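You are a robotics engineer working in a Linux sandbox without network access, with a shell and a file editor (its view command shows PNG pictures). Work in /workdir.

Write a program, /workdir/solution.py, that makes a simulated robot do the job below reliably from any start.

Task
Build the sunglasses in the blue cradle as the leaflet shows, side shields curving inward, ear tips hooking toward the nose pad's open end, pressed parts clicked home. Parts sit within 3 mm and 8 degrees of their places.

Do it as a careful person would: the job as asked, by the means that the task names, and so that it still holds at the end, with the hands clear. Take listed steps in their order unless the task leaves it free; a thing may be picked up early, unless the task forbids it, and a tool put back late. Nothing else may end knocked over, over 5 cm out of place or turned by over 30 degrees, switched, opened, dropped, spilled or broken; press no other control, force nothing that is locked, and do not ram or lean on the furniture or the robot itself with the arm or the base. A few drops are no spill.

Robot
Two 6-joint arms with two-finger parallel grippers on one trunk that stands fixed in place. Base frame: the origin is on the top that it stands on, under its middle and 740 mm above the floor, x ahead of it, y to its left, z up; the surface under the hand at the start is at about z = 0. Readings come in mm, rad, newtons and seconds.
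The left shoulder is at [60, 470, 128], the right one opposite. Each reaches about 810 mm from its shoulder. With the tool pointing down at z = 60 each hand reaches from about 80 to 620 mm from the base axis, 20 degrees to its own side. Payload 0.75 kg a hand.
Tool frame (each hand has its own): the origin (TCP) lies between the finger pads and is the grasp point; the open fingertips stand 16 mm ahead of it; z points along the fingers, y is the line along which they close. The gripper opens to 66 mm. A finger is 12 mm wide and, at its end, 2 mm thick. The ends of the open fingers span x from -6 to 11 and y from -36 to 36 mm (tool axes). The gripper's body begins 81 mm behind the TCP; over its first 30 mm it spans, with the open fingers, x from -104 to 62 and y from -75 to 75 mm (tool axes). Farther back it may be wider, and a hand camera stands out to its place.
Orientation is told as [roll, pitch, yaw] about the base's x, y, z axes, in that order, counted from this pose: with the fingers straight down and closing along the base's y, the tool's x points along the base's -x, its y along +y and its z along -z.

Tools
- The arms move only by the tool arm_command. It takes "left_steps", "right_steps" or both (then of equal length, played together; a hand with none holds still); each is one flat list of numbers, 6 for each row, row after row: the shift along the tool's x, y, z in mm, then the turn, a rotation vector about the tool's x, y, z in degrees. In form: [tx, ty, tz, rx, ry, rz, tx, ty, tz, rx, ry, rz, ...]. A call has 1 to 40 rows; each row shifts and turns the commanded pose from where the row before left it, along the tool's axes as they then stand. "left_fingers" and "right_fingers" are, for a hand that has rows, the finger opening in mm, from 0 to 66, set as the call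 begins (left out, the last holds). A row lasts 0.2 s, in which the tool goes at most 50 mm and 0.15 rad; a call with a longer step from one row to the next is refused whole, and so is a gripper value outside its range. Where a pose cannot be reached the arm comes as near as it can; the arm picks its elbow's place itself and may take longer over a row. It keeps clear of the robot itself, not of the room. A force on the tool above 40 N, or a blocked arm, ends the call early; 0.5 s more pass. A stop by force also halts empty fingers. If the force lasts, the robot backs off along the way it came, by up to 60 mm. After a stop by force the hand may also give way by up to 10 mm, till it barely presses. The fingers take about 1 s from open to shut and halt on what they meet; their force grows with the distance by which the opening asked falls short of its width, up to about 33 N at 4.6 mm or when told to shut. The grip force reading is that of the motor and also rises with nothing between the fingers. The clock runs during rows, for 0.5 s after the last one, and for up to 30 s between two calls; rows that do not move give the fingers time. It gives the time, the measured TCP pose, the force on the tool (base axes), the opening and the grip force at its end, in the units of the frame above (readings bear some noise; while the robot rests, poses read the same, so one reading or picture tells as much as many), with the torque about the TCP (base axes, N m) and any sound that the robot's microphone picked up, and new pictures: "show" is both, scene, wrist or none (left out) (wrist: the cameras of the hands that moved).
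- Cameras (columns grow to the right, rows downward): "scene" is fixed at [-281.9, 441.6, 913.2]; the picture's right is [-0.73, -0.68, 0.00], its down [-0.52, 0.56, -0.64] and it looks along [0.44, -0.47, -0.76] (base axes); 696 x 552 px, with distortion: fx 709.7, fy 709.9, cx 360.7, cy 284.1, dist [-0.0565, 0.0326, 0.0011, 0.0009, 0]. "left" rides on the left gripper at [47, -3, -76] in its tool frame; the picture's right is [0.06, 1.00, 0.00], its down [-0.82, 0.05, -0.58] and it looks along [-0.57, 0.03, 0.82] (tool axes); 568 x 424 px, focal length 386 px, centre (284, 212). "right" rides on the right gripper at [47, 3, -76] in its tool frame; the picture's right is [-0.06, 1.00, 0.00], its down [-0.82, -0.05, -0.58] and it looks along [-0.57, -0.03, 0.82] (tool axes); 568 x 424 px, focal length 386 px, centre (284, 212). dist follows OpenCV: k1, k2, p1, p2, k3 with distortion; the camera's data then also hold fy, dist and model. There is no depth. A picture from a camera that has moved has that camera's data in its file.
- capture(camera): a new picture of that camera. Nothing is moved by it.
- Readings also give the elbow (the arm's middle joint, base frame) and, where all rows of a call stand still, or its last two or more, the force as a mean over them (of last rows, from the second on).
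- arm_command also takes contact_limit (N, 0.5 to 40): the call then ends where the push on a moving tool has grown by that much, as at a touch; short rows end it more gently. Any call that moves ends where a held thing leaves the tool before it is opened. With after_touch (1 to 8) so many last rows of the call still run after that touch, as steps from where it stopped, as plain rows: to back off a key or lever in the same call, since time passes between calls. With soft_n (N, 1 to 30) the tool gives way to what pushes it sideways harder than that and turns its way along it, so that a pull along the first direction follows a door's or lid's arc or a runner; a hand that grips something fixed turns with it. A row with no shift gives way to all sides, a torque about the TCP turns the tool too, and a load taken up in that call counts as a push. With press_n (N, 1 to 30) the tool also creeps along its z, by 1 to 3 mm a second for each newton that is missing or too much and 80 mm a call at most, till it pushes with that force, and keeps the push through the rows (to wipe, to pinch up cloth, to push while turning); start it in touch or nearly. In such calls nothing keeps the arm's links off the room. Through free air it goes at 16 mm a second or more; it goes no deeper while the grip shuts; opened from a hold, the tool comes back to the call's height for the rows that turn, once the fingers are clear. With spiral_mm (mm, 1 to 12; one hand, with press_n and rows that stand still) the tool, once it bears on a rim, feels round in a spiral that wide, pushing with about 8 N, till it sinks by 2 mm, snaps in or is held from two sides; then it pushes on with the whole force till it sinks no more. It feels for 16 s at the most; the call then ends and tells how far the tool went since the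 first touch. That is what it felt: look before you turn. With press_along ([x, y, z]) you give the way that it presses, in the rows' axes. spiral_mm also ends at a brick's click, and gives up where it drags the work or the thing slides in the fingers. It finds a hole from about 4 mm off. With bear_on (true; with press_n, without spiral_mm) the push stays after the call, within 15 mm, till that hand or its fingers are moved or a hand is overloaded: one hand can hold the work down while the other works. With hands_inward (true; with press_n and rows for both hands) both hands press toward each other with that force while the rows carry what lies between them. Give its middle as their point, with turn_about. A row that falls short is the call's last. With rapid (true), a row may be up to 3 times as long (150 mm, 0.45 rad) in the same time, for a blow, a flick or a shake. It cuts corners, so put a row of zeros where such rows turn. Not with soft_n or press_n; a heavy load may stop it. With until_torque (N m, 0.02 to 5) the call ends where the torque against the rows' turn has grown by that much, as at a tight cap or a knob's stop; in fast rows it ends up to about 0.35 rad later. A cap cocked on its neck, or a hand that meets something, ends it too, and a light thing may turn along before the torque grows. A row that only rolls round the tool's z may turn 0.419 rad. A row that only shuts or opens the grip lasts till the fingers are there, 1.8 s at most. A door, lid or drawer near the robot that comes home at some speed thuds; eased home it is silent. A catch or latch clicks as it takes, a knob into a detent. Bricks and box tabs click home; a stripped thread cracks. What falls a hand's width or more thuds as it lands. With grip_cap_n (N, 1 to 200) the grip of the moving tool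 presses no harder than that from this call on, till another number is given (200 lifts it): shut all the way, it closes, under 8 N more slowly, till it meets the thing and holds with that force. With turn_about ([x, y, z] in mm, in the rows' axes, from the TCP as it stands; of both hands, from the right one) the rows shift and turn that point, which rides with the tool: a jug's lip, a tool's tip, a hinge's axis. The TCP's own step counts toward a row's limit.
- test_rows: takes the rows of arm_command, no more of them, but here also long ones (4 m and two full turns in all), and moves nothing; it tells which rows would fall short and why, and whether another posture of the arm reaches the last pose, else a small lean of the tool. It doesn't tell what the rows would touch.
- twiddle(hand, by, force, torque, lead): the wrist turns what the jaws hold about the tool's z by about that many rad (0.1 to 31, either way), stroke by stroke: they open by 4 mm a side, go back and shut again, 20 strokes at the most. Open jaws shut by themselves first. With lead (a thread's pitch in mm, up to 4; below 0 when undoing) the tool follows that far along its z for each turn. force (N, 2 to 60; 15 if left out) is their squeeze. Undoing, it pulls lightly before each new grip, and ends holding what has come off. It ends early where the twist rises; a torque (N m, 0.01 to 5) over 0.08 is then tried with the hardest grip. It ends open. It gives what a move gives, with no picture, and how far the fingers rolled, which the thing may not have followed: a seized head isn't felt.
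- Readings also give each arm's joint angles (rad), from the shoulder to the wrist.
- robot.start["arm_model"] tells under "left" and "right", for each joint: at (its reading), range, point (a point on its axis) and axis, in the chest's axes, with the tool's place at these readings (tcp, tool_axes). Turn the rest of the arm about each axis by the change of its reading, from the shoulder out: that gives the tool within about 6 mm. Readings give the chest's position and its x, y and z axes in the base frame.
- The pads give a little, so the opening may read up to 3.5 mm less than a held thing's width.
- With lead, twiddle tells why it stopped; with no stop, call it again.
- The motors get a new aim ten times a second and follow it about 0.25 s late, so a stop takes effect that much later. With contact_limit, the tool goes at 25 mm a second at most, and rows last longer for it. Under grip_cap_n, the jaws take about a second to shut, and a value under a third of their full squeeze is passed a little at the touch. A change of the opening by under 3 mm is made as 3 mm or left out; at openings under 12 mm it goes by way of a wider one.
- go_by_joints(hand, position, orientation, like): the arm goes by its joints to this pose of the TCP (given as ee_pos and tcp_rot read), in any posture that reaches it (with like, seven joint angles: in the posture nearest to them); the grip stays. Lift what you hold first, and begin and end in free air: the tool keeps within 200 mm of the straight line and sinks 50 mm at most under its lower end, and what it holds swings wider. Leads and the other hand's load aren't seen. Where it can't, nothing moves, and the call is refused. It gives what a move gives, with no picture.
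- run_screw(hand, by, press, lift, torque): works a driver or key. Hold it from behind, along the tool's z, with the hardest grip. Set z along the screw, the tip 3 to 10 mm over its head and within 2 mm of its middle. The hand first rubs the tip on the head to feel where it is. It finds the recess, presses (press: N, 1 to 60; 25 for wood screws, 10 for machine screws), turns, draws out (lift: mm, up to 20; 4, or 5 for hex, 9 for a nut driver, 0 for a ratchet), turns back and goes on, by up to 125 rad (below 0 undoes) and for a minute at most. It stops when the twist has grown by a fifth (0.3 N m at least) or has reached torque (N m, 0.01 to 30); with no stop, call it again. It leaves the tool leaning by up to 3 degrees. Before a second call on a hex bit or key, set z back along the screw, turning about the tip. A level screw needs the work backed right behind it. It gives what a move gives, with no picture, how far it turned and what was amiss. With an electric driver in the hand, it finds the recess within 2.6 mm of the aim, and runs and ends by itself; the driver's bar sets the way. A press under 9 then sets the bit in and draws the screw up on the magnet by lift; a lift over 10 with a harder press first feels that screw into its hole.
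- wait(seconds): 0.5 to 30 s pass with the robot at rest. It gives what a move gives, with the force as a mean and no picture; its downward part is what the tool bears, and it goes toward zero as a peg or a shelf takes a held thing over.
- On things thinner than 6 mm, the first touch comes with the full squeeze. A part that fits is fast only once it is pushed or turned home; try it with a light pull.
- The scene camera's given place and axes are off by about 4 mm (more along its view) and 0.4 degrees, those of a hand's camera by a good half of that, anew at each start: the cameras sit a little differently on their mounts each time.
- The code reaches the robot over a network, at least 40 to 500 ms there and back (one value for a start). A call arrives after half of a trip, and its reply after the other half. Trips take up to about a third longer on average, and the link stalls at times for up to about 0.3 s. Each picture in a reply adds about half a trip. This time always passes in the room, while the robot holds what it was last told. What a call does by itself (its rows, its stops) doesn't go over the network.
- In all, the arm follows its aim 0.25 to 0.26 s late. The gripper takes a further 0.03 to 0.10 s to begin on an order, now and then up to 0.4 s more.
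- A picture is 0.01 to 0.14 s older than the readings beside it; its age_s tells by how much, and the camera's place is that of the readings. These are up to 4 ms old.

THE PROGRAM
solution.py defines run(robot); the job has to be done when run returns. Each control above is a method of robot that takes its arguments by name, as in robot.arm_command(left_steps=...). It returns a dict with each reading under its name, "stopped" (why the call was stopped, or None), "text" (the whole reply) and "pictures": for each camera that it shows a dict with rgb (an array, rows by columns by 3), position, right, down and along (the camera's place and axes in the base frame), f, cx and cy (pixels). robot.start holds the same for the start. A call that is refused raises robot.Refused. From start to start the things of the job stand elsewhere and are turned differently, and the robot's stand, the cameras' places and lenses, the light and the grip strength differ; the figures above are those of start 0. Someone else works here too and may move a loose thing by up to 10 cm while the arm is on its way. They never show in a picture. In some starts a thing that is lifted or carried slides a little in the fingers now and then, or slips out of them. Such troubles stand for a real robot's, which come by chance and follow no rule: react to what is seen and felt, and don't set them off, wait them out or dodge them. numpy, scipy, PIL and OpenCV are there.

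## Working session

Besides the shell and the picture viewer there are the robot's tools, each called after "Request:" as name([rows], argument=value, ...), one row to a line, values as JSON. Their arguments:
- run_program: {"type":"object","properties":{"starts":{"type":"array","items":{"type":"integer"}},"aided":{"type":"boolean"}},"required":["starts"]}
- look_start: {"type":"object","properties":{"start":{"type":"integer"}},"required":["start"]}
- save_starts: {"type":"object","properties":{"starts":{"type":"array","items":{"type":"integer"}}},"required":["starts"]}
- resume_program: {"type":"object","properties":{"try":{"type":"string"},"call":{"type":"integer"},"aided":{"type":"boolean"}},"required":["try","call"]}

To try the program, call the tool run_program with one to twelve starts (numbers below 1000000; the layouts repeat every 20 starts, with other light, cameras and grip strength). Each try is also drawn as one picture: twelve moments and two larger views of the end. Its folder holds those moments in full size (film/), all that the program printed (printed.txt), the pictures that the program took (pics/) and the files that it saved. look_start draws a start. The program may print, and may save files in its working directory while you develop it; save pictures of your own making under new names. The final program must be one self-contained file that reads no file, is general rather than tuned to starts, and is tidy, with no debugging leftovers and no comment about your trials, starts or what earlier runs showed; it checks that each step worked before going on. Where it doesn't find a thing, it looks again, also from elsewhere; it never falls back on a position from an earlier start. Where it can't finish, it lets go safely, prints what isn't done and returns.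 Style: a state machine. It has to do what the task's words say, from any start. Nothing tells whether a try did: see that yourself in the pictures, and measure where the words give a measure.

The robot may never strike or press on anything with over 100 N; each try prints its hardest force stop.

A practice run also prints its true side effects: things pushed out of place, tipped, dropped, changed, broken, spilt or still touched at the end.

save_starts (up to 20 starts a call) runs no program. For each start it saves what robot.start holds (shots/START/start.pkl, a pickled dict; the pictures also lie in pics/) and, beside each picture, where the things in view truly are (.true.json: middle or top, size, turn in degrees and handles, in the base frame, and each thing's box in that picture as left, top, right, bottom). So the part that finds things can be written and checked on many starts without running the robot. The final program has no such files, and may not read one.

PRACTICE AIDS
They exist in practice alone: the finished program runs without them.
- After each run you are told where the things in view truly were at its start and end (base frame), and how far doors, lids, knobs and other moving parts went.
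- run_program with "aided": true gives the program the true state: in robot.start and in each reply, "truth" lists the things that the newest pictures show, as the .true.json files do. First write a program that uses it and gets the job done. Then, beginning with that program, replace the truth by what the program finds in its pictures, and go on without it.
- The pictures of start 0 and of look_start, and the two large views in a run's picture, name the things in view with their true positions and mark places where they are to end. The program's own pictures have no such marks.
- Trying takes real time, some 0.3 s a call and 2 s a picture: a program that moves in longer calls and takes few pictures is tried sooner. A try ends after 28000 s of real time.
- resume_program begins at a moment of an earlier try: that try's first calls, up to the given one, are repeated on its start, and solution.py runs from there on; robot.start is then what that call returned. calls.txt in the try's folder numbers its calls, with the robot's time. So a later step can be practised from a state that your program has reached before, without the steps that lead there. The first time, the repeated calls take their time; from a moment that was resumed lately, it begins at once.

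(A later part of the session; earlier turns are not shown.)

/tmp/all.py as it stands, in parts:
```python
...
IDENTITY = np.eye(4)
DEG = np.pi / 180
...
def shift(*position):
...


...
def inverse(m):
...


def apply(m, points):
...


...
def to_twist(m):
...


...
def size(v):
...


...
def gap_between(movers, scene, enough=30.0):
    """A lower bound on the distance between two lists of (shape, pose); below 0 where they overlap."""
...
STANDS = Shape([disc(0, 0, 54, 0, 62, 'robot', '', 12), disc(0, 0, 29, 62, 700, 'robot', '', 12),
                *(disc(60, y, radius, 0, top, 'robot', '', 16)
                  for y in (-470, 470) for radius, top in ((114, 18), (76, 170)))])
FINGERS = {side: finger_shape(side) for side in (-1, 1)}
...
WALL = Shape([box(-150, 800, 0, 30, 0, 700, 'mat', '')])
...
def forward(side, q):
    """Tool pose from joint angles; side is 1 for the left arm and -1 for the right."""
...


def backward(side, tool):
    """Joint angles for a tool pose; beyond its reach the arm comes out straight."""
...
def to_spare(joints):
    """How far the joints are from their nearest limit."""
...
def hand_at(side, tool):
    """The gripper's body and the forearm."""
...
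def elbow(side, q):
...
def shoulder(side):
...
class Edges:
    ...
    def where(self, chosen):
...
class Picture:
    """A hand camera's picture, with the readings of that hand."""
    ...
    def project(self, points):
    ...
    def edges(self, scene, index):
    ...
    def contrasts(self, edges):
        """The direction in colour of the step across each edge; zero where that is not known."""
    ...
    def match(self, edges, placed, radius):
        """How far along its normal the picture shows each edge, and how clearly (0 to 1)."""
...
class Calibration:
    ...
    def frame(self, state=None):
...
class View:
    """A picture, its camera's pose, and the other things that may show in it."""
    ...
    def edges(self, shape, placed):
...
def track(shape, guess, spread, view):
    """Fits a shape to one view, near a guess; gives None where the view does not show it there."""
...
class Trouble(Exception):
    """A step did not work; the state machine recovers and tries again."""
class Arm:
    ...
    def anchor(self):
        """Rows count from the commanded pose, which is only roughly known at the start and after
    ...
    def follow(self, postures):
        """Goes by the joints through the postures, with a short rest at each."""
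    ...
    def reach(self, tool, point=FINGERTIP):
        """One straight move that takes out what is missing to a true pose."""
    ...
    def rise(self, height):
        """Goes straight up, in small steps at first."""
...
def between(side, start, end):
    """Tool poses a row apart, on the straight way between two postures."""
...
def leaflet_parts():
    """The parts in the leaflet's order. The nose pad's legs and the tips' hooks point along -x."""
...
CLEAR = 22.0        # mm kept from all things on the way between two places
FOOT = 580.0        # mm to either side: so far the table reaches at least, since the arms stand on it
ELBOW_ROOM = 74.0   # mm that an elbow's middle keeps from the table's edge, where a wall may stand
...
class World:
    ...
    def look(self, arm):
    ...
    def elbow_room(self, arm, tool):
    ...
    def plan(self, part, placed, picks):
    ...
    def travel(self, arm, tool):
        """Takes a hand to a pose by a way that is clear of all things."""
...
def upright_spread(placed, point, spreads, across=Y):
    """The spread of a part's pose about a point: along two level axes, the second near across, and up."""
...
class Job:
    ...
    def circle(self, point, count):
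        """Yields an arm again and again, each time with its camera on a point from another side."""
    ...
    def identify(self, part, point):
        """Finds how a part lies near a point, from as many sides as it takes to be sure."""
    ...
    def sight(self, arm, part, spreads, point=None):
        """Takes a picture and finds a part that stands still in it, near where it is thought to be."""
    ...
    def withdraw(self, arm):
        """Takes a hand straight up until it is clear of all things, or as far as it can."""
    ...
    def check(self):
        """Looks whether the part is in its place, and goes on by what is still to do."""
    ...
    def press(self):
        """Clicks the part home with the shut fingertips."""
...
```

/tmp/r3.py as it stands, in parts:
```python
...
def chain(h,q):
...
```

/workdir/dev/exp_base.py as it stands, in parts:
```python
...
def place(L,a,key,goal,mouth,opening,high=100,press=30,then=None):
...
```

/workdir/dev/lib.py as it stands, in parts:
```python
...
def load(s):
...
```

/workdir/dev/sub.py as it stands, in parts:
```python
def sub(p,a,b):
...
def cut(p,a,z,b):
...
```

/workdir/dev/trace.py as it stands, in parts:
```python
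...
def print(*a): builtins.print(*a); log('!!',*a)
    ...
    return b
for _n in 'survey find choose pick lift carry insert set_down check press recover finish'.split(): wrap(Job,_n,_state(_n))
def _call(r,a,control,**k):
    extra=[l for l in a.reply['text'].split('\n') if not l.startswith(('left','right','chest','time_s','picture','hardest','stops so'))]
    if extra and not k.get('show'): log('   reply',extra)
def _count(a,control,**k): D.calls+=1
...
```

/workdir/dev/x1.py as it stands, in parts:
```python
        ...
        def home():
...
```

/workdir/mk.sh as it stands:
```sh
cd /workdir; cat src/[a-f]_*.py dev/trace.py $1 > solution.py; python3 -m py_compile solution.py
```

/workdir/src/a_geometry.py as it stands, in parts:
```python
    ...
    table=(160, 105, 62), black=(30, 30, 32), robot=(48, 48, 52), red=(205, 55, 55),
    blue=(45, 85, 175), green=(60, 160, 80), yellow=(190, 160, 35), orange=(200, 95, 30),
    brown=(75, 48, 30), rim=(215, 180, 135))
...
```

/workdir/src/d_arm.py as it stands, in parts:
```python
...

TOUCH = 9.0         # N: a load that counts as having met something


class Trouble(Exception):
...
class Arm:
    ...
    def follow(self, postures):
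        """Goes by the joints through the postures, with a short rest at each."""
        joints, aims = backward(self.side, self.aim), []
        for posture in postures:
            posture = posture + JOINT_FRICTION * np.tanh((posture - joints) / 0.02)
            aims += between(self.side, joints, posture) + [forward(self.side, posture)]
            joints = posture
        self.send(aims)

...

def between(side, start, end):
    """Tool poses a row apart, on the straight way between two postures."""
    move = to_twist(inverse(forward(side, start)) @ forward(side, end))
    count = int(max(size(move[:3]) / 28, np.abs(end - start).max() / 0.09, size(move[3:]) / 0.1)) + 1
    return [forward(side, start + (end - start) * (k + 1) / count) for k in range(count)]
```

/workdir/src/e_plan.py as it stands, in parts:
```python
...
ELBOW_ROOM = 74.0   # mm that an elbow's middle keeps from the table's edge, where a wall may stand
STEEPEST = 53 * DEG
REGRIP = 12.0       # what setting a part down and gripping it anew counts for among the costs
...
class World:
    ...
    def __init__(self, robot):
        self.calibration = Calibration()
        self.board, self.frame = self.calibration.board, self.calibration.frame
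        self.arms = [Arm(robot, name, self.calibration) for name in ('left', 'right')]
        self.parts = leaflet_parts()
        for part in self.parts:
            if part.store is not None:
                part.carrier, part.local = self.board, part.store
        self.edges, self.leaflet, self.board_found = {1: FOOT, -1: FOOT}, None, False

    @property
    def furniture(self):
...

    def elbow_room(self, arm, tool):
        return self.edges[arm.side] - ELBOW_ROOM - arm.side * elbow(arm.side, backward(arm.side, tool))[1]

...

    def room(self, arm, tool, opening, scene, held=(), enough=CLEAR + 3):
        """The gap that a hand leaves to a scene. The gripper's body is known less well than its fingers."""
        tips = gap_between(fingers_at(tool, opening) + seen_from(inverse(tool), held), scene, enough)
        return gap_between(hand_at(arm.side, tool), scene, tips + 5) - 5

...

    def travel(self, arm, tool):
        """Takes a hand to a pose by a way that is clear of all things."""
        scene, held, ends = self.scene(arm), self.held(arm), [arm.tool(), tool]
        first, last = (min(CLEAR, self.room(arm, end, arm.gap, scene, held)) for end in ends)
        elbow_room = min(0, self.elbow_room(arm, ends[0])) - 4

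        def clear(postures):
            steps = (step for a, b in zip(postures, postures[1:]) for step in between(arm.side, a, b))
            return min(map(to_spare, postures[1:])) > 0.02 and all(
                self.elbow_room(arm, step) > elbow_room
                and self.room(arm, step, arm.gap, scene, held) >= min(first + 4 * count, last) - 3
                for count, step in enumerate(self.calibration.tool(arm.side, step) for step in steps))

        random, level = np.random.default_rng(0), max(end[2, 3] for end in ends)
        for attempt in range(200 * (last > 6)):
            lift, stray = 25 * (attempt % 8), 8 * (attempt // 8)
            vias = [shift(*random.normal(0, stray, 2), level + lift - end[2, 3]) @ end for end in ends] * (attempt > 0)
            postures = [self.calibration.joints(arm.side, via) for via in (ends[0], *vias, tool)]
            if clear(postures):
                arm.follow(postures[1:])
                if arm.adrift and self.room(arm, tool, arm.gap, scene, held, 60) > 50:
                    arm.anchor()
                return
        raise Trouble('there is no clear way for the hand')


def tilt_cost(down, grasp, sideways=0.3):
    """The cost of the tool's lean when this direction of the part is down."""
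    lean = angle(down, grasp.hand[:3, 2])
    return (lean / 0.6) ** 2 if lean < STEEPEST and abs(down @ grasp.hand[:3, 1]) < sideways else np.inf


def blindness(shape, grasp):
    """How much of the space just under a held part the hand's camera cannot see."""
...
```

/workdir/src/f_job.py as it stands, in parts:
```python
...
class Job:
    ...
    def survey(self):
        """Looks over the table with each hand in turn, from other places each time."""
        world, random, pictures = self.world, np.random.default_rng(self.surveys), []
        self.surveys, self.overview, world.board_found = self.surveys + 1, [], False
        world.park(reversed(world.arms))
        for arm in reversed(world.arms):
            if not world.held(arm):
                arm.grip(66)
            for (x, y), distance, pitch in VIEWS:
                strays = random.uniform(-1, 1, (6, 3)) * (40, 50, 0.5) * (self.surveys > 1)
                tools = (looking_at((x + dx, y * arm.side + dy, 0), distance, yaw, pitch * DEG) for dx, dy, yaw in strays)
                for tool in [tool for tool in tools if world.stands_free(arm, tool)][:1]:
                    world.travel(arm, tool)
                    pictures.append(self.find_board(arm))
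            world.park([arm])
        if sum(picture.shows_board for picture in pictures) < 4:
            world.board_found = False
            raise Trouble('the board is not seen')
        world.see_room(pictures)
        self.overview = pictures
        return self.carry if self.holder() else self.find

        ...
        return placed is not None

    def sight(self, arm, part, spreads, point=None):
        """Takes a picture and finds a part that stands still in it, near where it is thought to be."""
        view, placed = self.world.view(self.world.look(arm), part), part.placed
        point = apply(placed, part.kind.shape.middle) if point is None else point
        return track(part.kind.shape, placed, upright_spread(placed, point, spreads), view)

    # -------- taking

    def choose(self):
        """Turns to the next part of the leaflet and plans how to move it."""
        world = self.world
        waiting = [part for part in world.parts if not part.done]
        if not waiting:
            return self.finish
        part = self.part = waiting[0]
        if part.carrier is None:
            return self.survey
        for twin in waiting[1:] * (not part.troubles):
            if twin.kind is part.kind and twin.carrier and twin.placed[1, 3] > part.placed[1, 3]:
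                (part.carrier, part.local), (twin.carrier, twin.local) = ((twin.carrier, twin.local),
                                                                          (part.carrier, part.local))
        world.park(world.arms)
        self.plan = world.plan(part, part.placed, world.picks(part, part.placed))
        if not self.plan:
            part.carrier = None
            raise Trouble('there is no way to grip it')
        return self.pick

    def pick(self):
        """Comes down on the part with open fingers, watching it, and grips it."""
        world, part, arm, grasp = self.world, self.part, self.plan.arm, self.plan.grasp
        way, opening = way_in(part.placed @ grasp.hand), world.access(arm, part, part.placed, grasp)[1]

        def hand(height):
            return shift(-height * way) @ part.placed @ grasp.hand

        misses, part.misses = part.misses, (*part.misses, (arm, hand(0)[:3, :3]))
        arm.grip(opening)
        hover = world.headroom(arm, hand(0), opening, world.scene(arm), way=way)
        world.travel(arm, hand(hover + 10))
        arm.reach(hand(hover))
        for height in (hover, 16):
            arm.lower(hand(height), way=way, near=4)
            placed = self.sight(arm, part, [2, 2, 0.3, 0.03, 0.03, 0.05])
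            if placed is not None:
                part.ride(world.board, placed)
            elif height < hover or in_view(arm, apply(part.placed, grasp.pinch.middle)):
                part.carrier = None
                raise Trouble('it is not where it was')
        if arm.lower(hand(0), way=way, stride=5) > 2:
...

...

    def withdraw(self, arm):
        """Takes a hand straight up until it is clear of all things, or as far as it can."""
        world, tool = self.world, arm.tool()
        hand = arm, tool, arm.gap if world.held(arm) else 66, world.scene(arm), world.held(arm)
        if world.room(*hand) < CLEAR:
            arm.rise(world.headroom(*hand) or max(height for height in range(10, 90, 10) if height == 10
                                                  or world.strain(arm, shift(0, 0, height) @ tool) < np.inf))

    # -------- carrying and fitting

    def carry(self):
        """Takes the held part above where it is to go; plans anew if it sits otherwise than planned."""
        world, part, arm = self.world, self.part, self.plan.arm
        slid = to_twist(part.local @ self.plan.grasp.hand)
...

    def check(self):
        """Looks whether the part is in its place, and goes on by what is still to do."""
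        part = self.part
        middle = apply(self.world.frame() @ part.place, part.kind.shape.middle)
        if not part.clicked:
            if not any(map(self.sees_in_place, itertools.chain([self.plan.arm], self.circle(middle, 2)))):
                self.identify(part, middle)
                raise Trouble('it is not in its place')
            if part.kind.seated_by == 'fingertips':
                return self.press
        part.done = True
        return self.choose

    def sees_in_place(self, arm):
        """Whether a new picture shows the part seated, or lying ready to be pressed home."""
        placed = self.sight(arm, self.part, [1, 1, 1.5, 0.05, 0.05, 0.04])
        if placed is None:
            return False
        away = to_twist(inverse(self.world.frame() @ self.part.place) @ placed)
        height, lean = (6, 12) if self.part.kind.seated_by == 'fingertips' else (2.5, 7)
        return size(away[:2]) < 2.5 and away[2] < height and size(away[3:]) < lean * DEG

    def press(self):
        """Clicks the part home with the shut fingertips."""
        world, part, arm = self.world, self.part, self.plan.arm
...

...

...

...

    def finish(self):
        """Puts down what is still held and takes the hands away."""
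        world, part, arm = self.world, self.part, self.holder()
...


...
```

```bash
cd /workdir && grep -n "orange\|nose" runs/034_start106/log.txt | cut -c1-200 | head -70
```

```text
32: sightings orange [array([283., 177., 12.])]
38: sightings orange [array([282., 177., 13.])]
39: recognise orange [0, 9] 2 lead 0.13 (array([281.81, 176.07, 13.1 ]), 'tilt 32 yaw -163')
161:== pick [nose pad] t=295 call=170 cpu=22 wall=15:37:09
166: track orange NONE moved [0. 0. 0.] [0. 0. 0.] at [73.76 155.83 12.78] out 0.06/0.08 filled 0.00
167:!! nose pad: it is not where it was
168:== recover [nose pad] t=307 call=174 cpu=23 wall=15:37:23
169:== choose [nose pad] t=307 call=174 cpu=23 wall=15:37:23
170:== survey [nose pad] t=307 call=174 cpu=23 wall=15:37:23
196:== find [nose pad] t=364 call=198 cpu=25 wall=15:38:33
197: sightings orange [array([310., 243., 3.])]
203: sightings orange [array([309., 245., 6.])]
204: recognise orange [0] 2 lead 0.17 (array([308.62, 245.12, 5.33]), 'tilt 2 yaw -108')
205:== choose [nose pad] t=377 call=202 cpu=29 wall=15:38:49
208:== pick [nose pad] t=382 call=203 cpu=29 wall=15:38:54
213: track orange NONE moved [0. 0. 0.] [0. 0. 0.] at [108.11 217.96 0.04] out 0.17/0.18 filled 1.00
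214:!! nose pad: it is not where it was
215:== recover [nose pad] t=391 call=207 cpu=29 wall=15:39:05
216:== choose [nose pad] t=391 call=207 cpu=29 wall=15:39:05
217:== survey [nose pad] t=391 call=207 cpu=29 wall=15:39:05
242:== find [nose pad] t=443 call=229 cpu=31 wall=15:40:01
243: sightings orange [array([312., 243., -1.])]
249: sightings orange [array([308., 245., 7.])]
250: recognise orange [0] 2 lead 0.28 (array([308.46, 245.02, 5.45]), 'tilt 1 yaw -107')
251:== choose [nose pad] t=456 call=233 cpu=35 wall=15:40:18
254:== pick [nose pad] t=461 call=234 cpu=35 wall=15:40:24
259: track orange NONE moved [0. 0. 0.] [0. 0. 0.] at [108.05 217.88 0.13] out 0.06/0.06 filled 1.00
260:!! nose pad: it is not where it was
261:== recover [nose pad] t=471 call=238 cpu=36 wall=15:40:33
263:== choose [nose pad] t=477 call=243 cpu=36 wall=15:40:39
264:== survey [nose pad] t=477 call=243 cpu=36 wall=15:40:39
291:== find [nose pad] t=530 call=267 cpu=37 wall=15:41:39
292: sightings orange [array([311., 246., 2.])]
298: sightings orange [array([307., 244., 7.])]
299: recognise orange [0] 2 lead 0.19 (array([308.49, 244.85, 5.56]), 'tilt 1 yaw -108')
300:== choose [nose pad] t=551 call=272 cpu=41 wall=15:42:02
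303:== pick [nose pad] t=561 call=273 cpu=41 wall=15:42:09
308: track orange NONE moved [0. 0. 0.] [0. 0. 0.] at [108.01 217.93 0.36] out 0.13/0.13 filled 1.00
311: track orange moved [-0.35 -0.15 -0.51] [0.26 1.51 0.16] at [107.56 217.79 -0.12] out 0.35/0.38 filled 1.00
314:== lift [nose pad] t=596 call=297 cpu=42 wall=15:42:46
316: track orange moved [0.12 0.27 -0.88] [0.8 -0.85 -0.14] at [108.13 218.06 -1.35] out 0.41/0.59 filled 1.00
317: track orange moved [-0.26 -0.99 -2.47] [0.7 -1.06 -0.04] at [107.79 216.78 -2.93] out 0.61/0.73 filled 1.00
320: track orange moved [-0.26 -0.65 -1.17] [0.31 0.47 0.25] at [108.54 217.62 120.57] out 0.85/0.96 filled 1.00
321:== carry [nose pad] t=611 call=309 cpu=43 wall=15:43:11
323:== insert [nose pad] t=620 call=311 cpu=43 wall=15:43:24
326: track orange moved [0.45 -0.12 -0.94] [-0.16 -0.04 0.07] at [7.5 -1.02 43.88] out 0.81/0.88 filled 1.00
329: track orange moved [0.32 -0.09 -0.87] [-0.2 1.5 0.1] at [6.92 0.01 33.61] out 0.71/0.81 filled 1.00
337:== check [nose pad] t=642 call=330 cpu=45 wall=15:43:58
339: track orange moved [-1.09 0.15 2.24] [-0.07 0.33 -0.09] at [6.38 0.12 26.18] out 0.93/0.98 filled 1.00
340:== press [nose pad] t=643 call=331 cpu=45 wall=15:44:00
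350:== check [nose pad] t=670 call=354 cpu=45 wall=15:44:34
351:== choose [nose pad] t=670 call=354 cpu=45 wall=15:44:34
```

```bash
cd /workdir && sed -n '212,213p;258,259p;307,317p' runs/034_start106/log.txt | cut -c1-100; cat dev/mont.py; cat dev/crop.py; ls runs/034_start106/*orange* | head -20; cat dev/t_n.py | head -30
```

```text
 pic 46 L True [(0, 0.98, 49)] board [196.7 19.04] -0.4 frame [-0.35 0.43 0.09]
 track orange NONE moved [0. 0. 0.] [0. 0. 0.] at [108.11 217.96 0.04] out 0.17/0.18 filled 1.00
 pic 59 L True [(0, 1.0, 98)] board [196.66 19.08] -0.5 frame [-0.34 0.41 0.09]
 track orange NONE moved [0. 0. 0.] [0. 0. 0.] at [108.05 217.88 0.13] out 0.06/0.06 filled 1.00
 pic 72 L True [(0, 0.95, 439)] board [196.57 18.9 ] -0.5 frame [-0.36 0.38 0.1 ]
 track orange NONE moved [0. 0. 0.] [0. 0. 0.] at [108.01 217.93 0.36] out 0.13/0.13 filled 1.00
 lower left 2.2 err [-0.09 0.35] rot [0.11 0.1 0.38] n 9 F [1.7 -1.8 5.2] gap 23.5
 pic 73 L True [(0, 0.93, 249)] board [196.59 18.9 ] -0.5 frame [-0.37 0.38 0.1 ]
 track orange moved [-0.35 -0.15 -0.51] [0.26 1.51 0.16] at [107.56 217.79 -0.12] out 0.35/0.38 fill
 lower left -0.9 err [0.13 -0.85] rot [-0.29 0.06 -0.06] n 6 F [-1.5 1.4 4.4] gap 23.5
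 grip 0 -> 10.3
== lift [nose pad] t=596 call=297 cpu=42 wall=15:42:46
 pic 74 L True [(0, 0.95, 92)] board [196.61 18.9 ] -0.5 frame [-0.37 0.38 0.1 ]
 track orange moved [0.12 0.27 -0.88] [0.8 -0.85 -0.14] at [108.13 218.06 -1.35] out 0.41/0.59 fille
 track orange moved [-0.26 -0.99 -2.47] [0.7 -1.06 -0.04] at [107.79 216.78 -2.93] out 0.61/0.73 fil
import sys
from PIL import Image, ImageDraw
# usage: mont.py out cols scale rot180 files...
out,cols,sc,rot=sys.argv[1],int(sys.argv[2]),float(sys.argv[3]),int(sys.argv[4])
ims=[]
for f in sys.argv[5:]:
    im=Image.open(f).convert('RGB')
    if rot: im=im.rotate(180)
    im=im.resize((int(im.width*sc),int(im.height*sc)),Image.BICUBIC)
    ImageDraw.Draw(im).text((4,4),f.split('/')[-1],fill=(255,255,0))
    ims.append(im)
w=max(i.width for i in ims);h=max(i.height for i in ims)
rows=(len(ims)+cols-1)//cols
W=Image.new('RGB',(w*cols,h*rows))
for k,i in enumerate(ims): W.paste(i,(w*(k%cols),h*(k//cols)))
W.save(out)
import sys
from PIL import Image, ImageDraw
# usage: crop.py out cols scale rot180 file:x0,y0,x1,y1 ...
out,cols,sc,rot=sys.argv[1],int(sys.argv[2]),float(sys.argv[3]),int(sys.argv[4])
ims=[]
for a in sys.argv[5:]:
    f,b=a.split(':'); b=[int(v) for v in b.split(',')]
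    im=Image.open(f).convert('RGB')
    if rot: im=im.rotate(180)
    im=im.crop(b)
    im=im.resize((int(im.width*sc),int(im.height*sc)),Image.BICUBIC)
    ImageDraw.Draw(im).text((4,4),f.split('/')[-1],fill=(255,0,255))
    ims.append(im)
w=max(i.width for i in ims);h=max(i.height for i in ims)
rows=(len(ims)+cols-1)//cols
W=Image.new('RGB',(w*cols,h*rows))
for k,i in enumerate(ims): W.paste(i,(w*(k%cols),h*(k//cols)))
W.save(out)
runs/034_start106/o033_1orange.jpg
runs/034_start106/o046_1orange.jpg
runs/034_start106/o059_1orange.jpg
runs/034_start106/o072_1orange.jpg
runs/034_start106/o073_1orange.jpg
runs/034_start106/o074_1orange.jpg
runs/034_start106/o074_2orange.jpg
runs/034_start106/o075_1orange.jpg
runs/034_start106/o076_1orange.jpg
runs/034_start106/o077_1orange.jpg
runs/034_start106/o078_1orange.jpg
exec(open('/workdir/dev/lib.py').read())
R=[r for r in pickle.load(open('runs/020_start0/rec.pkl','rb')) if not isinstance(r,str)]
np.set_printoptions(precision=4,suppress=True,linewidth=200)
print(R[3][3],backward(R[3][0],R[3][2]))
for side in (-1,1):
    D=[]
    for s,aim,rd,qq,F,T,t in R:
        if s!=side: continue
        q=backward(side,rd); D.append(np.r_[q,qq])
    D=np.array(D); idx=[0,1,3,4,5,6]
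    d=D[:,:6]-D[:,6:][:,idx]*np.sign([np.corrcoef(D[:,k],D[:,6+i])[0,1] for k,i in enumerate(idx)])
    print(d.mean(0),d.std(0)); off=d.mean(0); sg=np.sign([np.corrcoef(D[:,k],D[:,6+i])[0,1] for k,i in enumerate(idx)]); print(sg)
    E=np.array([to_twist(inverse(forward(side,r[:6]))@forward(side,r[6:][idx]*sg+off)) for r in D]); print(E.std(0))
    if side<0: print(D[12:30,6:]); print(D[12:30,:6])
```

```bash
cd /workdir && python3 dev/mont.py /tmp/m.jpg 2 0.7 0 runs/034_start106/o046_1orange.jpg runs/034_start106/o059_1orange.jpg runs/034_start106/o072_1orange.jpg runs/034_start106/o074_1orange.jpg
```

```text
(no output)
```

View /tmp/m.jpg

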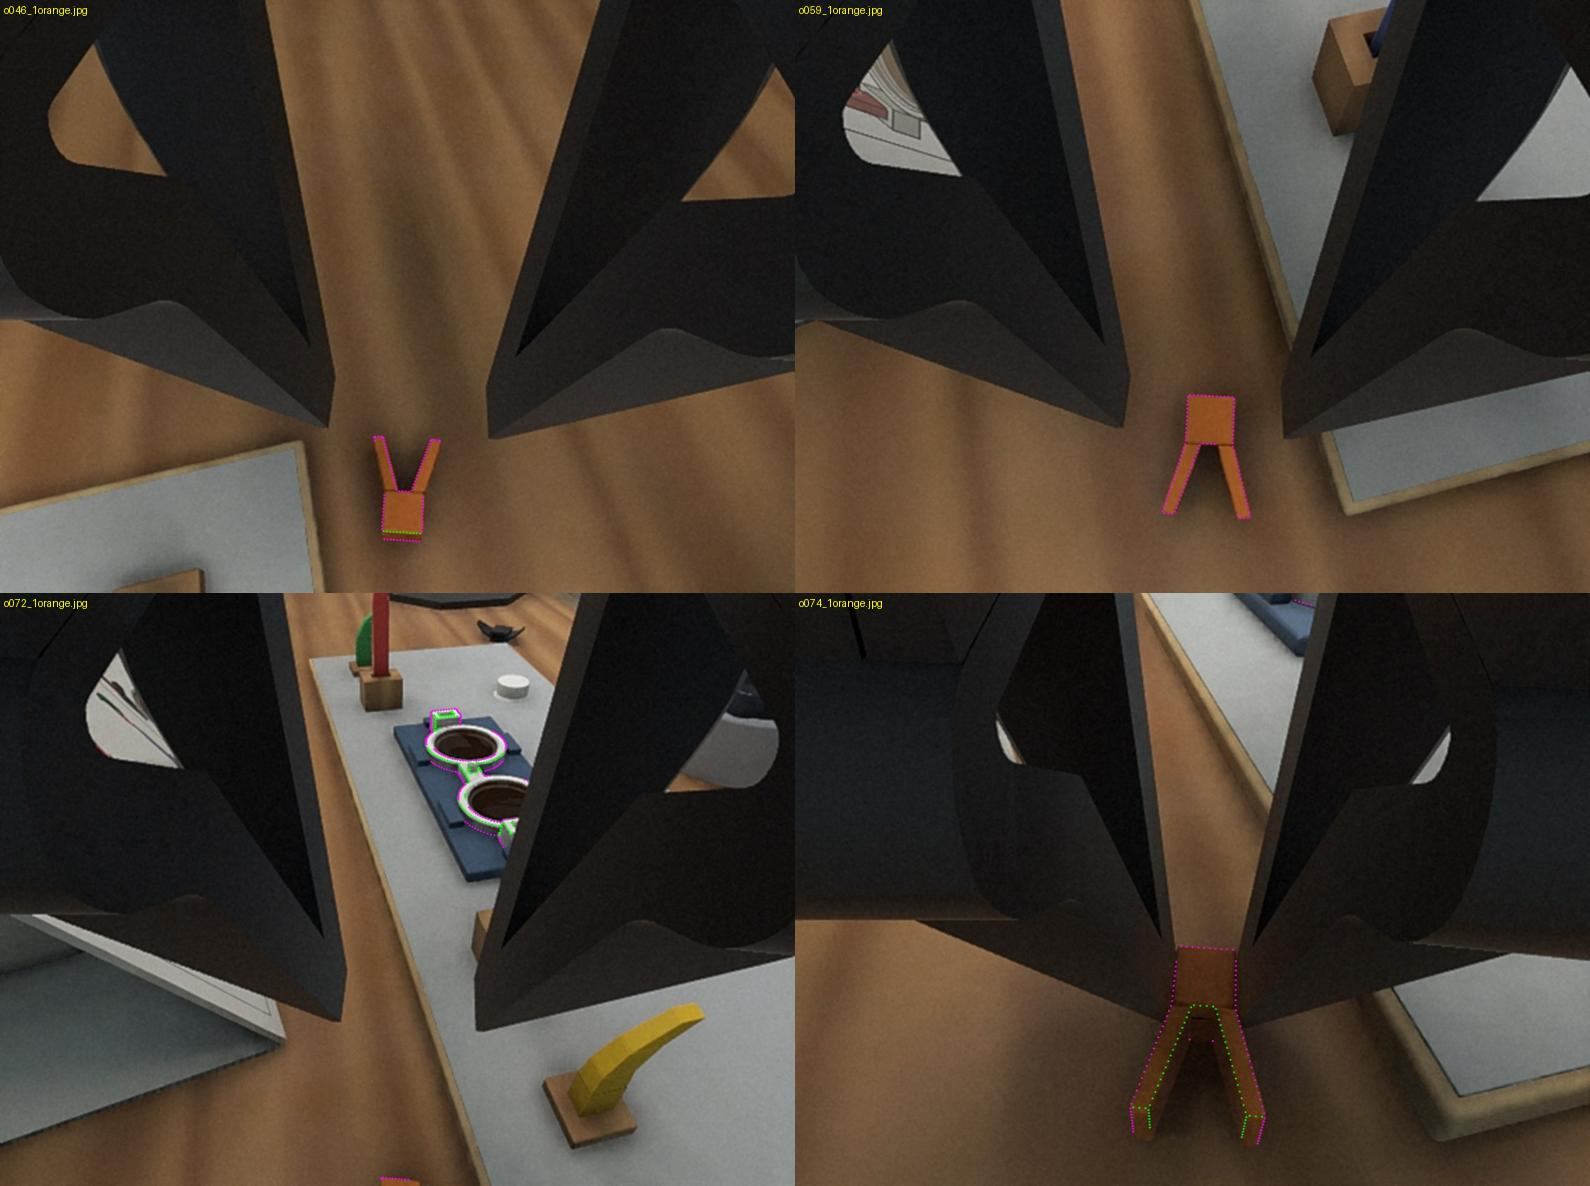

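```bash
cd /workdir && cat > dev/tr.py <<'EOF'
exec(open('/workdir/dev/lib.py').read())
_parts=leaflet_parts()
def shape_of(k):
    if k in (-1,1): return FINGERS[k]
    if k in globals(): return globals()[k]
    if k=='mat': return WALL
    return next(p.kind.shape for p in _parts if p.kind.shape.material==k)
def load_t(f):
    d=pickle.load(open(f,'rb'))
    p=Picture(dict(rgb=d['rgb'],f=d['f'],cx=d['c'][0]+.5,cy=d['c'][1]+.5),d['side'],None,d['gap'])
    return shape_of(d['shape']),d['guess'],d['spread'],View(p,d['camera'],[(shape_of(k),m) for k,m in d['others']]),d['result']
EOF
cat > /tmp/t.py <<'EOF'
exec(open('/workdir/dev/tr.py').read())
for n in ('046_1','059_1'):
    shape,guess,spread,view,res=load_t(f'runs/034_start106/t{n}.pkl')
    e,seen=view.edges(shape,guess); p=view.picture
    e=e.where(e.outline); off,cl=p.match(e,seen,2)
    print(len(off),np.unique(e.materials,axis=0,return_counts=True)); print(off[::4]); print(cl[::4])
    px=p.project(apply(seen,e.points))
    for k in range(0,len(px),12):
        print([p.rgb[int(round(v)),int(round(u))].tolist() for u,v in (px[k]+s*e.normals[k] for s in (-3,3))],e.materials[k],p.contrasts(e)[k])
EOF
python3 /tmp/t.py
```

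```text
87 (array([[ 4, 11],
       [11,  4]]), array([37, 50]))
[-0.76 -0.51 -0.17 -1.75 -1.75 -1.75 -1.75 -1.75 -1.75 -1.75 -1.75 -1.75 -1.75 -1.75 -1.75 -1.75 -1.75  0.77 -1.75 -1.75 -1.75 -1.75]
[1.   0.97 0.78 0.   0.   0.   0.   0.   0.   0.   0.   0.   0.   0.   0.   0.   0.   0.98 0.   0.   0.   0.  ]
[[102, 76, 55], [108, 55, 25]] [ 4 11] [ 0.52 -0.17 -0.84]
[[148, 82, 37], [51, 37, 24]] [11  4] [-0.52  0.17  0.84]
[[157, 87, 38], [92, 67, 47]] [11  4] [-0.52  0.17  0.84]
[[149, 83, 37], [39, 30, 24]] [11  4] [-0.52  0.17  0.84]
[[140, 77, 31], [40, 28, 18]] [11  4] [-0.52  0.17  0.84]
[[134, 74, 30], [72, 55, 35]] [11  4] [-0.52  0.17  0.84]
[[36, 28, 21], [152, 84, 37]] [ 4 11] [ 0.52 -0.17 -0.84]
[[68, 50, 33], [152, 86, 37]] [ 4 11] [ 0.52 -0.17 -0.84]
101 (array([[ 4, 11],
       [11,  4]]), array([39, 62]))
[-1.75 -1.75 -1.75 -1.75 -1.75 -1.75 -1.75 -1.75 -1.75 -1.75 -1.75 -1.75 -1.75 -1.75 -1.75 -1.75  0.21 -1.75 -1.75 -1.75  0.47 -1.75 -1.75 -1.75 -1.75 -1.75]
[0. 0. 0. 0. 0. 0. 0. 0. 0. 0. 0. 0. 0. 0. 0. 0. 1. 0. 0. 0. 1. 0. 0. 0. 0. 0.]
[[146, 82, 37], [56, 41, 29]] [11  4] [-0.52  0.17  0.84]
[[140, 79, 35], [69, 49, 34]] [11  4] [-0.52  0.17  0.84]
[[131, 75, 39], [80, 57, 38]] [11  4] [-0.52  0.17  0.84]
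[[141, 79, 35], [35, 23, 13]] [11  4] [-0.52  0.17  0.84]
[[66, 48, 35], [157, 88, 38]] [ 4 11] [ 0.52 -0.17 -0.84]
[[91, 63, 44], [143, 81, 36]] [ 4 11] [ 0.52 -0.17 -0.84]
[[147, 79, 34], [81, 60, 44]] [11  4] [-0.52  0.17  0.84]
[[35, 23, 15], [136, 78, 35]] [ 4 11] [ 0.52 -0.17 -0.84]
[[64, 48, 37], [150, 83, 36]] [ 4 11] [ 0.52 -0.17 -0.84]
```

```bash
cd /workdir && cp -r src /tmp/src_034 && cat dev/sub.py && PYTHONPATH=dev python3 - <<'EOF'
from sub import *
sub(A,"orange=(200, 95, 30)","orange=(230, 112, 38)")
cut(D,"def between(side, start, end):",None,'''def rows_between(side, start, end):
    """How many rows the straight way between two postures takes."""
    tools = [forward(side, joints) for joints in np.linspace(start, end, 7)]
    moves = np.array([to_twist(inverse(a) @ b) for a, b in zip(tools, tools[1:])]) * len(tools[1:])
    shifts, turns = np.linalg.norm(moves.reshape(-1, 2, 3), axis=2).max(0)
    return int(max(shifts / 32, turns / 0.11, np.abs(end - start).max() / 0.09)) + 1
''') if False else None
s=open(D).read(); i=s.index("def between(side, start, end):")
s=s[:i]+'''def rows_between(side, start, end):
    """How many rows the straight way between two postures takes."""
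    tools = [forward(side, joints) for joints in np.linspace(start, end, 7)]
    moves = np.array([to_twist(inverse(a) @ b) for a, b in zip(tools, tools[1:])]) * len(tools[1:])
    shifts, turns = np.linalg.norm(moves.reshape(-1, 2, 3), axis=2).max(0)
    return int(max(shifts / ROW, turns / 0.11, np.abs(end - start).max() / 0.09)) + 1
'''
open(D,'w').write(s)
sub(D,"""            aims += between(self.side, joints, posture) + [forward(self.side, posture)]
""","""            way = np.linspace(joints, posture, rows_between(self.side, joints, posture) + 1)
            aims += [forward(self.side, step) for step in (*way[1:], posture)]
""")
sub(D,"TOUCH = 9.0         # N: a load that counts as having met something\n","TOUCH = 9.0         # N: a load that counts as having met something\nROW = 32.0          # mm: the most that the tool goes in one row\n")
cut(E,"    def elbow_room(self, arm, tool):","    def room(self",'''    def leeway(self, arm, tool):
        """How much nearer the elbow may come to the table's edge, or the hand to the robot's own stands.
        The robot judges the latter by its readings."""
        leeway = self.edges[arm.side] - ELBOW_ROOM - arm.side * elbow(arm.side, backward(arm.side, tool))[1]
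        if size(tool[:2, 3] - shoulder(arm.side)[:2]) < 280:
            hand = hand_at(arm.side, forward(arm.side, self.calibration.joints(arm.side, tool)))
            return min(leeway, gap_between(hand, [(STANDS, IDENTITY)], 50) - STAND_ROOM)
        return leeway

    def strain(self, arm, tool):
        """The cost of a tool pose to an arm; infinite where it is out of reach."""
        joints = self.calibration.joints(arm.side, tool)
        spare = to_spare(joints)
        if spare < 0.04 or self.leeway(arm, tool) < 0:
            return np.inf
        return 0.08 / spare + (size(tool[:2, 3] - shoulder(arm.side)[:2]) / 500) ** 3 + 0.1 * joints[5] ** 2

''')
sub(E,"STEEPEST = 53 * DEG","STAND_ROOM = 32.0   # mm that the robot keeps its hands from its own stands\nSTEEPEST = 53 * DEG")
cut(E,"    def travel(self, arm, tool):","def tilt_cost",'''    def travel(self, arm, tool):
        """Takes a hand to a pose by a way that is clear of all things."""
        scene, held, ends = self.scene(arm), self.held(arm), [arm.tool(), tool]
        first, last = (min(CLEAR, self.room(arm, end, arm.gap, scene, held)) for end in ends)
        leeway = min(0, self.leeway(arm, ends[0])) - 4

        def clear(postures, widening):
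            """Whether the room stays as wide as at the start, and widens by this share of the way."""
            gone = 0
            for start, end in zip(postures, postures[1:]):
                length, along = ROW * rows_between(arm.side, start, end), 0
                while along < length:
                    step = self.calibration.tool(arm.side, forward(arm.side, start + (end - start) * along / length))
                    room = self.room(arm, step, arm.gap, scene, held)
                    if self.leeway(arm, step) < leeway or room < min(first + widening * gone, last) - 3:
                        return False
                    along, gone = along + max(room, 4), gone + max(room, 4)
            return True

        level = max(end[2, 3] for end in ends)
        for widening, attempt in itertools.product((0.15, 0), range(160 * (last > 6))):
            lift, stray = 25 * (attempt % 8), 10 * (attempt // 8)
            vias = [shift(*self.random.normal(0, stray, 2), level + lift - end[2, 3]) @ end for end in ends]
            postures = [self.calibration.joints(arm.side, via) for via in (ends[0], *vias * (attempt > 0), tool)]
            if min(map(to_spare, postures[1:])) > 0.02 and clear(postures, widening):
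                arm.follow(postures[1:])
                if arm.adrift and self.room(arm, tool, arm.gap, scene, held, 60) > 50:
                    arm.anchor()
                return
        raise Trouble('there is no clear way for the hand')


''')
sub(E,"        self.edges, self.leaflet, self.board_found = {1: FOOT, -1: FOOT}, None, False\n","        self.edges, self.leaflet, self.board_found = {1: FOOT, -1: FOOT}, None, False\n        self.random = np.random.default_rng(0)\n")
sub(F,"        world, random, pictures = self.world, np.random.default_rng(self.surveys), []\n","        world, pictures = self.world, []\n")
sub(F,"strays = random.uniform(","strays = world.random.uniform(")
cut(F,"    def withdraw(self, arm):","    # -------- carrying",'''    def withdraw(self, arm):
        """Takes a hand straight up until it is clear of all things, also if it then opens, or as far as it can."""
        world, tool, height = self.world, arm.tool(), 0
        scene, held = world.scene(arm), world.held(arm)
        openings = [arm.gap] if held else [arm.gap, 66]
        while any(world.room(arm, shift(0, 0, height) @ tool, opening, scene, held) < CLEAR for opening in openings):
            height += 10
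            if height > 160 or np.isinf(world.strain(arm, shift(0, 0, height + 10) @ tool)):
                break
        if height:
            arm.rise(height)

''')
EOF
cat dev/plans.sh; sed -n 1,40p dev/t_plan.py
```

```text
def sub(p,a,b):
    p='/workdir/'+p if not p.startswith('/') else p
    s=open(p).read(); assert s.count(a)==1,(p,a,s.count(a)); open(p,'w').write(s.replace(a,b))
def cut(p,a,z,b):
    p='/workdir/'+p; s=open(p).read(); i=s.index(a); j=s.index(z,i) if z else len(s); open(p,'w').write(s[:i]+b+s[j:])
A,B,C,D,E,F=('src/'+n+'.py' for n in 'a_geometry b_vision c_fit d_arm e_plan f_job'.split())
(timeout 550 python3 dev/t_plan.py "$1[::2]" > /tmp/a.txt &  timeout 550 python3 dev/t_plan.py "$1[1::2]" > /tmp/b.txt; wait); cat /tmp/a.txt /tmp/b.txt | sort -n | sed -E 's/[lr]lens:. x42 t0>0 c[34] \| //g; s/ \| (yellow|green):. y9 t0>0 c[34]//g; s/ \| (red|blue):. x12 t1?0>1?0 c[34]//g'
import os; os.environ['OMP_NUM_THREADS']=os.environ['OPENBLAS_NUM_THREADS']='1'
exec(open('/workdir/dev/lib.py').read())
class R:
    def __init__(s,n): s.start=pickle.load(open(f'/workdir/shots/{n}/start.pkl','rb'))
def build(n):
    pics,truth=load(n); W=World(R(n)); y0=np.mean([t['centre'][1] for t in truth if 'lens' in t['name']]); W.calibration.origin=shift(195,y0,0); W.board_found=True
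    for a in W.arms: a.reading=pose(tool_rotation(0),(260,400*a.side,230))
    lf=[t for t in truth if 'leaflet' in t['name']][0]; W.leaflet=pose(turn((lf["yaw"]+90)*DEG*Z),(*lf["centre"][:2],0)); W.edges={1:y0+606,-1:620}
    for p in W.parts:
        if p.store is not None: p.carrier,p.local=W.board,p.store
    L=pickle.load(open('/workdir/data/loose.pkl','rb'))[n]
    sh=sorted([m for k,m in L if k=='shield'],key=lambda m:-m[1,3])
    for p,m in zip([p for p in W.parts if 'shield' in p.name],sh): p.carrier,p.local=W.board,m
    p=W.parts[2]; p.carrier,p.local=W.board,[m for k,m in L if k=='nose'][0]
    return W
def tilt(t): return angle(t[:3,2],-Z)
def show(W,p,pl,dt):
    a,b=p.placed@pl.grasp.hand,pl.target@pl.grasp.hand
    return f"{p.name}:{pl.arm.name[0]} {'xyz'[np.abs(pl.grasp.pinch.axis).argmax()]}{pl.grasp.pinch.width:.0f} t{tilt(a)/DEG:.0f}>{tilt(b)/DEG:.0f} c{pl.cost:.0f}"+(f" [{dt:.0f}s]" if dt>1.5 else '')+('' if pl.symmetry is not None else f" REST tilt {angle(pl.target[:3,2],Z)/DEG:.0f}")+(' SYM' if pl.symmetry is not None and pl.symmetry is not p.kind.symmetries[0] else '')
if __name__=='__main__':
  for n in eval(sys.argv[1]):
    W=build(n); out=[]
    for p in W.parts:
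        for k in range(4):
            t0=time.time(); pl=W.plan(p,p.placed,W.picks(p,p.placed))
            if not pl: out.append(p.name+':NONE'); break
            out.append(show(W,p,pl,time.time()-t0))
            if pl.symmetry is not None: break
            p.ride(W.board,pl.settled)
        p.carrier,p.local=W.frame,p.place
    print(n,' | '.join(out).replace('left ','l').replace('right ','r').replace(' temple','').replace(' ear tip','').replace(' pad',''),flush=True)
```

```bash
cd /workdir && PYTHONPATH=dev python3 - <<'EOF'
from sub import *
cut(D,"def rows_between",None,'''def way_length(side, start, end):
    """The length of the straight way between two postures, at the rate of its fastest stretch and with
    turns counted as what they do to the gripper's corners."""
    tools = [forward(side, joints) for joints in np.linspace(start, end, 7)]
    moves = np.array([to_twist(inverse(a) @ b) for a, b in zip(tools, tools[1:])]) * len(tools[1:])
    shifts, turns = np.linalg.norm(moves.reshape(-1, 2, 3), axis=2).max(0)
    return max(shifts, 290 * turns, 350 * np.abs(end - start).max())
''')
sub(D,"rows_between(self.side, joints, posture) + 1)","int(way_length(self.side, joints, posture) / ROW) + 2)")
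sub(E,"ROW * rows_between(arm.side, start, end), 0","way_length(arm.side, start, end), 0")
EOF
sh mk.sh; time sh dev/plans.sh "list(range(20))"
```

```text
0 nose:l y12 t2>0 c4 | lshield:l y11 t20>20 c6 | rshield:r y11 t10>10 c6 | yellow:l y9 t10>10 c5 | green:r y9 t10>10 c4
1 nose:l y12 t4>0 c4 | lshield:l y11 t20>20 c7 | rshield:r y11 t0>0 c7 | yellow:l y9 t10>10 c5 | green:r y9 t10>10 c4
2 rlens:r y42 t0>0 c4 | nose:r y12 t1>0 c4 | lshield:l y11 t20>20 c4 | rshield:r x18 t47>46 c14 [4s] REST tilt 24 | rshield:r y11 t20>20 c6 | yellow:l y9 t10>10 c4 | green:r y9 t10>10 c5
3 nose:l y12 t18>10 c5 | lshield:l y11 t20>20 c5 | rshield:r x49 t20>20 c9 [8s] REST tilt 0 | rshield:r y11 t10>10 c5 | yellow:l y9 t10>10 c5 | green:r y9 t10>10 c4
4 nose:r y12 t2>0 c4 | lshield:l y11 t1>0 c7 | rshield:r y11 t20>20 c5 | yellow:l y9 t10>10 c5 | green:r y9 t10>10 c4
5 nose:r y22 t11>14 c8 [5s] REST tilt 4 | nose:r y12 t4>0 c3 | lshield:l y11 t20>20 c5 | rshield:r y11 t20>20 c5 | yellow:l y9 t10>10 c5 | green:r y9 t10>10 c4
6 nose:l y12 t23>10 c5 | lshield:l x49 t40>38 c9 [6s] REST tilt 12 | lshield:l y11 t0>0 c6 | rshield:r x49 t0>0 c20 [2s] REST tilt 90 | rshield:r x49 t20>46 c9 [4s] REST tilt 24 | rshield:r y11 t10>10 c6 | yellow:l y9 t10>10 c4 | green:r y9 t10>10 c5
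7 rlens:r y42 t0>0 c4 | nose:l y22 t9>22 c7 [3s] REST tilt 8 | nose:l y12 t4>0 c3 | lshield:l y11 t20>20 c4 | rshield:r y11 t20>20 c5 | yellow:l y9 t10>10 c4 | green:r y9 t10>10 c5
8 nose:l z11 t39>48 c15 [6s] REST tilt 90 | nose:l y12 t50>40 c9 | lshield:l y11 t20>20 c6 | rshield:l y11 t30>18 c6 [6s] REST tilt 12 | rshield:r y11 t20>20 c8 | yellow:l y9 t10>10 c5 | green:r y9 t10>10 c4
9 nose:l y12 t8>10 c5 | lshield:r x49 t21>46 c14 [7s] REST tilt 24 | lshield:l y11 t10>10 c7 | rshield:r y11 t22>20 c6 | yellow:l y9 t10>10 c5 | green:r y9 t10>10 c4
10 nose:l y12 t1>0 c4 | lshield:l y11 t10>10 c6 | rshield:r x49 t30>30 c11 [10s] REST tilt 0 | rshield:r y11 t20>20 c6 | yellow:l y9 t10>10 c5 | green:r y9 t10>10 c4
11 nose:l y12 t13>10 c6 | lshield:l y11 t20>20 c6 | rshield:r y11 t20>20 c6 | yellow:l y9 t10>10 c5 | green:r y9 t10>10 c4
12 nose:l y12 t18>20 c6 | lshield:l y11 t20>20 c5 | rshield:r y11 t9>10 c5 | yellow:l y9 t10>10 c5 | green:r y9 t10>10 c4
13 nose:l y12 t4>0 c4 | lshield:l y11 t20>20 c5 | rshield:r y11 t1>0 c7 | yellow:l y9 t10>10 c5 | green:r y9 t10>10 c4
14 nose:r y12 t28>30 c8 | lshield:l y11 t20>20 c5 | rshield:r y11 t20>20 c5 | yellow:l y9 t10>10 c5 | green:r y9 t10>10 c4
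15 nose:r y12 t8>10 c5 | lshield:l y11 t20>20 c5 | rshield:r y11 t15>20 c4 | yellow:l y9 t10>10 c5 | green:r y9 t10>10 c4
16 nose:r y12 t4>0 c5 | lshield:r x49 t40>38 c10 [7s] REST tilt 12 | lshield:r y11 t10>10 c6 | rshield:r y11 t20>20 c5 | yellow:l y9 t10>10 c5 | green:r y9 t10>10 c4
17 nose:l y22 t32>22 c9 [5s] REST tilt 8 | nose:l y12 t16>20 c8 | lshield:l x49 t20>46 c9 [4s] REST tilt 24 | lshield:l y11 t20>20 c5 | rshield:l y11 t1>0 c7 | yellow:l y9 t10>10 c4 | green:r y9 t10>10 c5
18 nose:l y12 t32>10 c6 | lshield:l y11 t8>10 c5 | rshield:r y11 t7>10 c6 | yellow:l y9 t10>10 c4 | green:r y9 t10>10 c5
19 rlens:r y42 t0>0 c4 | nose:l y22 t11>32 c7 [2s] REST tilt 8 | nose:l y12 t16>20 c7 | lshield:l x49 t20>46 c9 [3s] REST tilt 24 | lshield:l y11 t20>20 c5 | rshield:r y11 t30>30 c9 | yellow:l y9 t10>10 c4 | green:r y9 t10>10 c5
real	1m11.591s
user	2m14.603s
sys	0m0.293s
```

```bash
cd /workdir && PYTHONPATH=dev python3 - <<'EOF'
from sub import *
cut(F,"    def sight(self, arm, part","    # -------- taking",'''    def sight(self, picture, part, spreads):
        """Finds a part that stands still in a picture, near where it is thought to be."""
        shape, placed = part.kind.shape, part.placed
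        spread = upright_spread(placed, apply(placed, shape.middle), spreads)
        return track(shape, placed, spread, self.world.view(picture, part))

''')
sub(F,"placed = self.sight(arm, part, [2, 2,","placed = self.sight(world.look(arm), part, [2, 2,")
sub(F,"""        if not waiting:
            return self.finish
""","""        if not waiting:
            return self.inspect
""")
cut(F,"    def check(self):","    def press(self):",'''    def check(self):
        """Looks whether the part is in its place, and goes on by what is still to do."""
        world, part = self.world, self.part
        middle = apply(world.frame() @ part.place, part.kind.shape.middle)
        arms = itertools.chain([self.plan.arm], self.circle(middle, 3))
        if not any(self.shows_in_place(world.look(arm), part) for arm in arms):
            part.clicked = False
            self.identify(part, middle)
            raise Trouble('it is not in its place')
        if part.kind.seated_by == 'fingertips' and not part.clicked:
            return self.press
        part.done = True
        return self.choose

    def shows_in_place(self, picture, part):
        """Whether a picture shows a part seated, or lying ready to be pressed home."""
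        placed = self.sight(picture, part, [1, 1, 1.5, 0.05, 0.05, 0.04])
        if placed is None:
            return False
        away = to_twist(inverse(self.world.frame() @ part.place) @ placed)
        height, lean = (6, 12) if part.kind.seated_by == 'fingertips' and not part.clicked else (2.5, 7)
        return size(away[:2]) < 2.5 and away[2] < height and size(away[3:]) < lean * DEG

''')
sub(F,"""    def finish(self):
""",'''    def inspect(self):
        """Looks at the whole work from several sides, till each part has been seen in its place."""
        world, unseen = self.world, self.world.parts
        for arm in self.circle(apply(world.frame(), 60 * Z), 6):
            picture = world.look(arm)
            unseen = [part for part in unseen if not self.shows_in_place(picture, part)]
            if not unseen:
                break
        for part in unseen:
            part.done = False
        return self.finish

    def finish(self):
''')
sub('dev/trace.py',"check press recover finish","check press recover inspect finish")
sub('dev/trace.py',"extra=[l for l in a.reply['text'].split('\\n') if not l.startswith(","extra=[l for l in a.reply['text'].split('\\n') if 'as far as' in l or not l.startswith(")
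EOF
sh mk.sh
```

```text
(no output)
```

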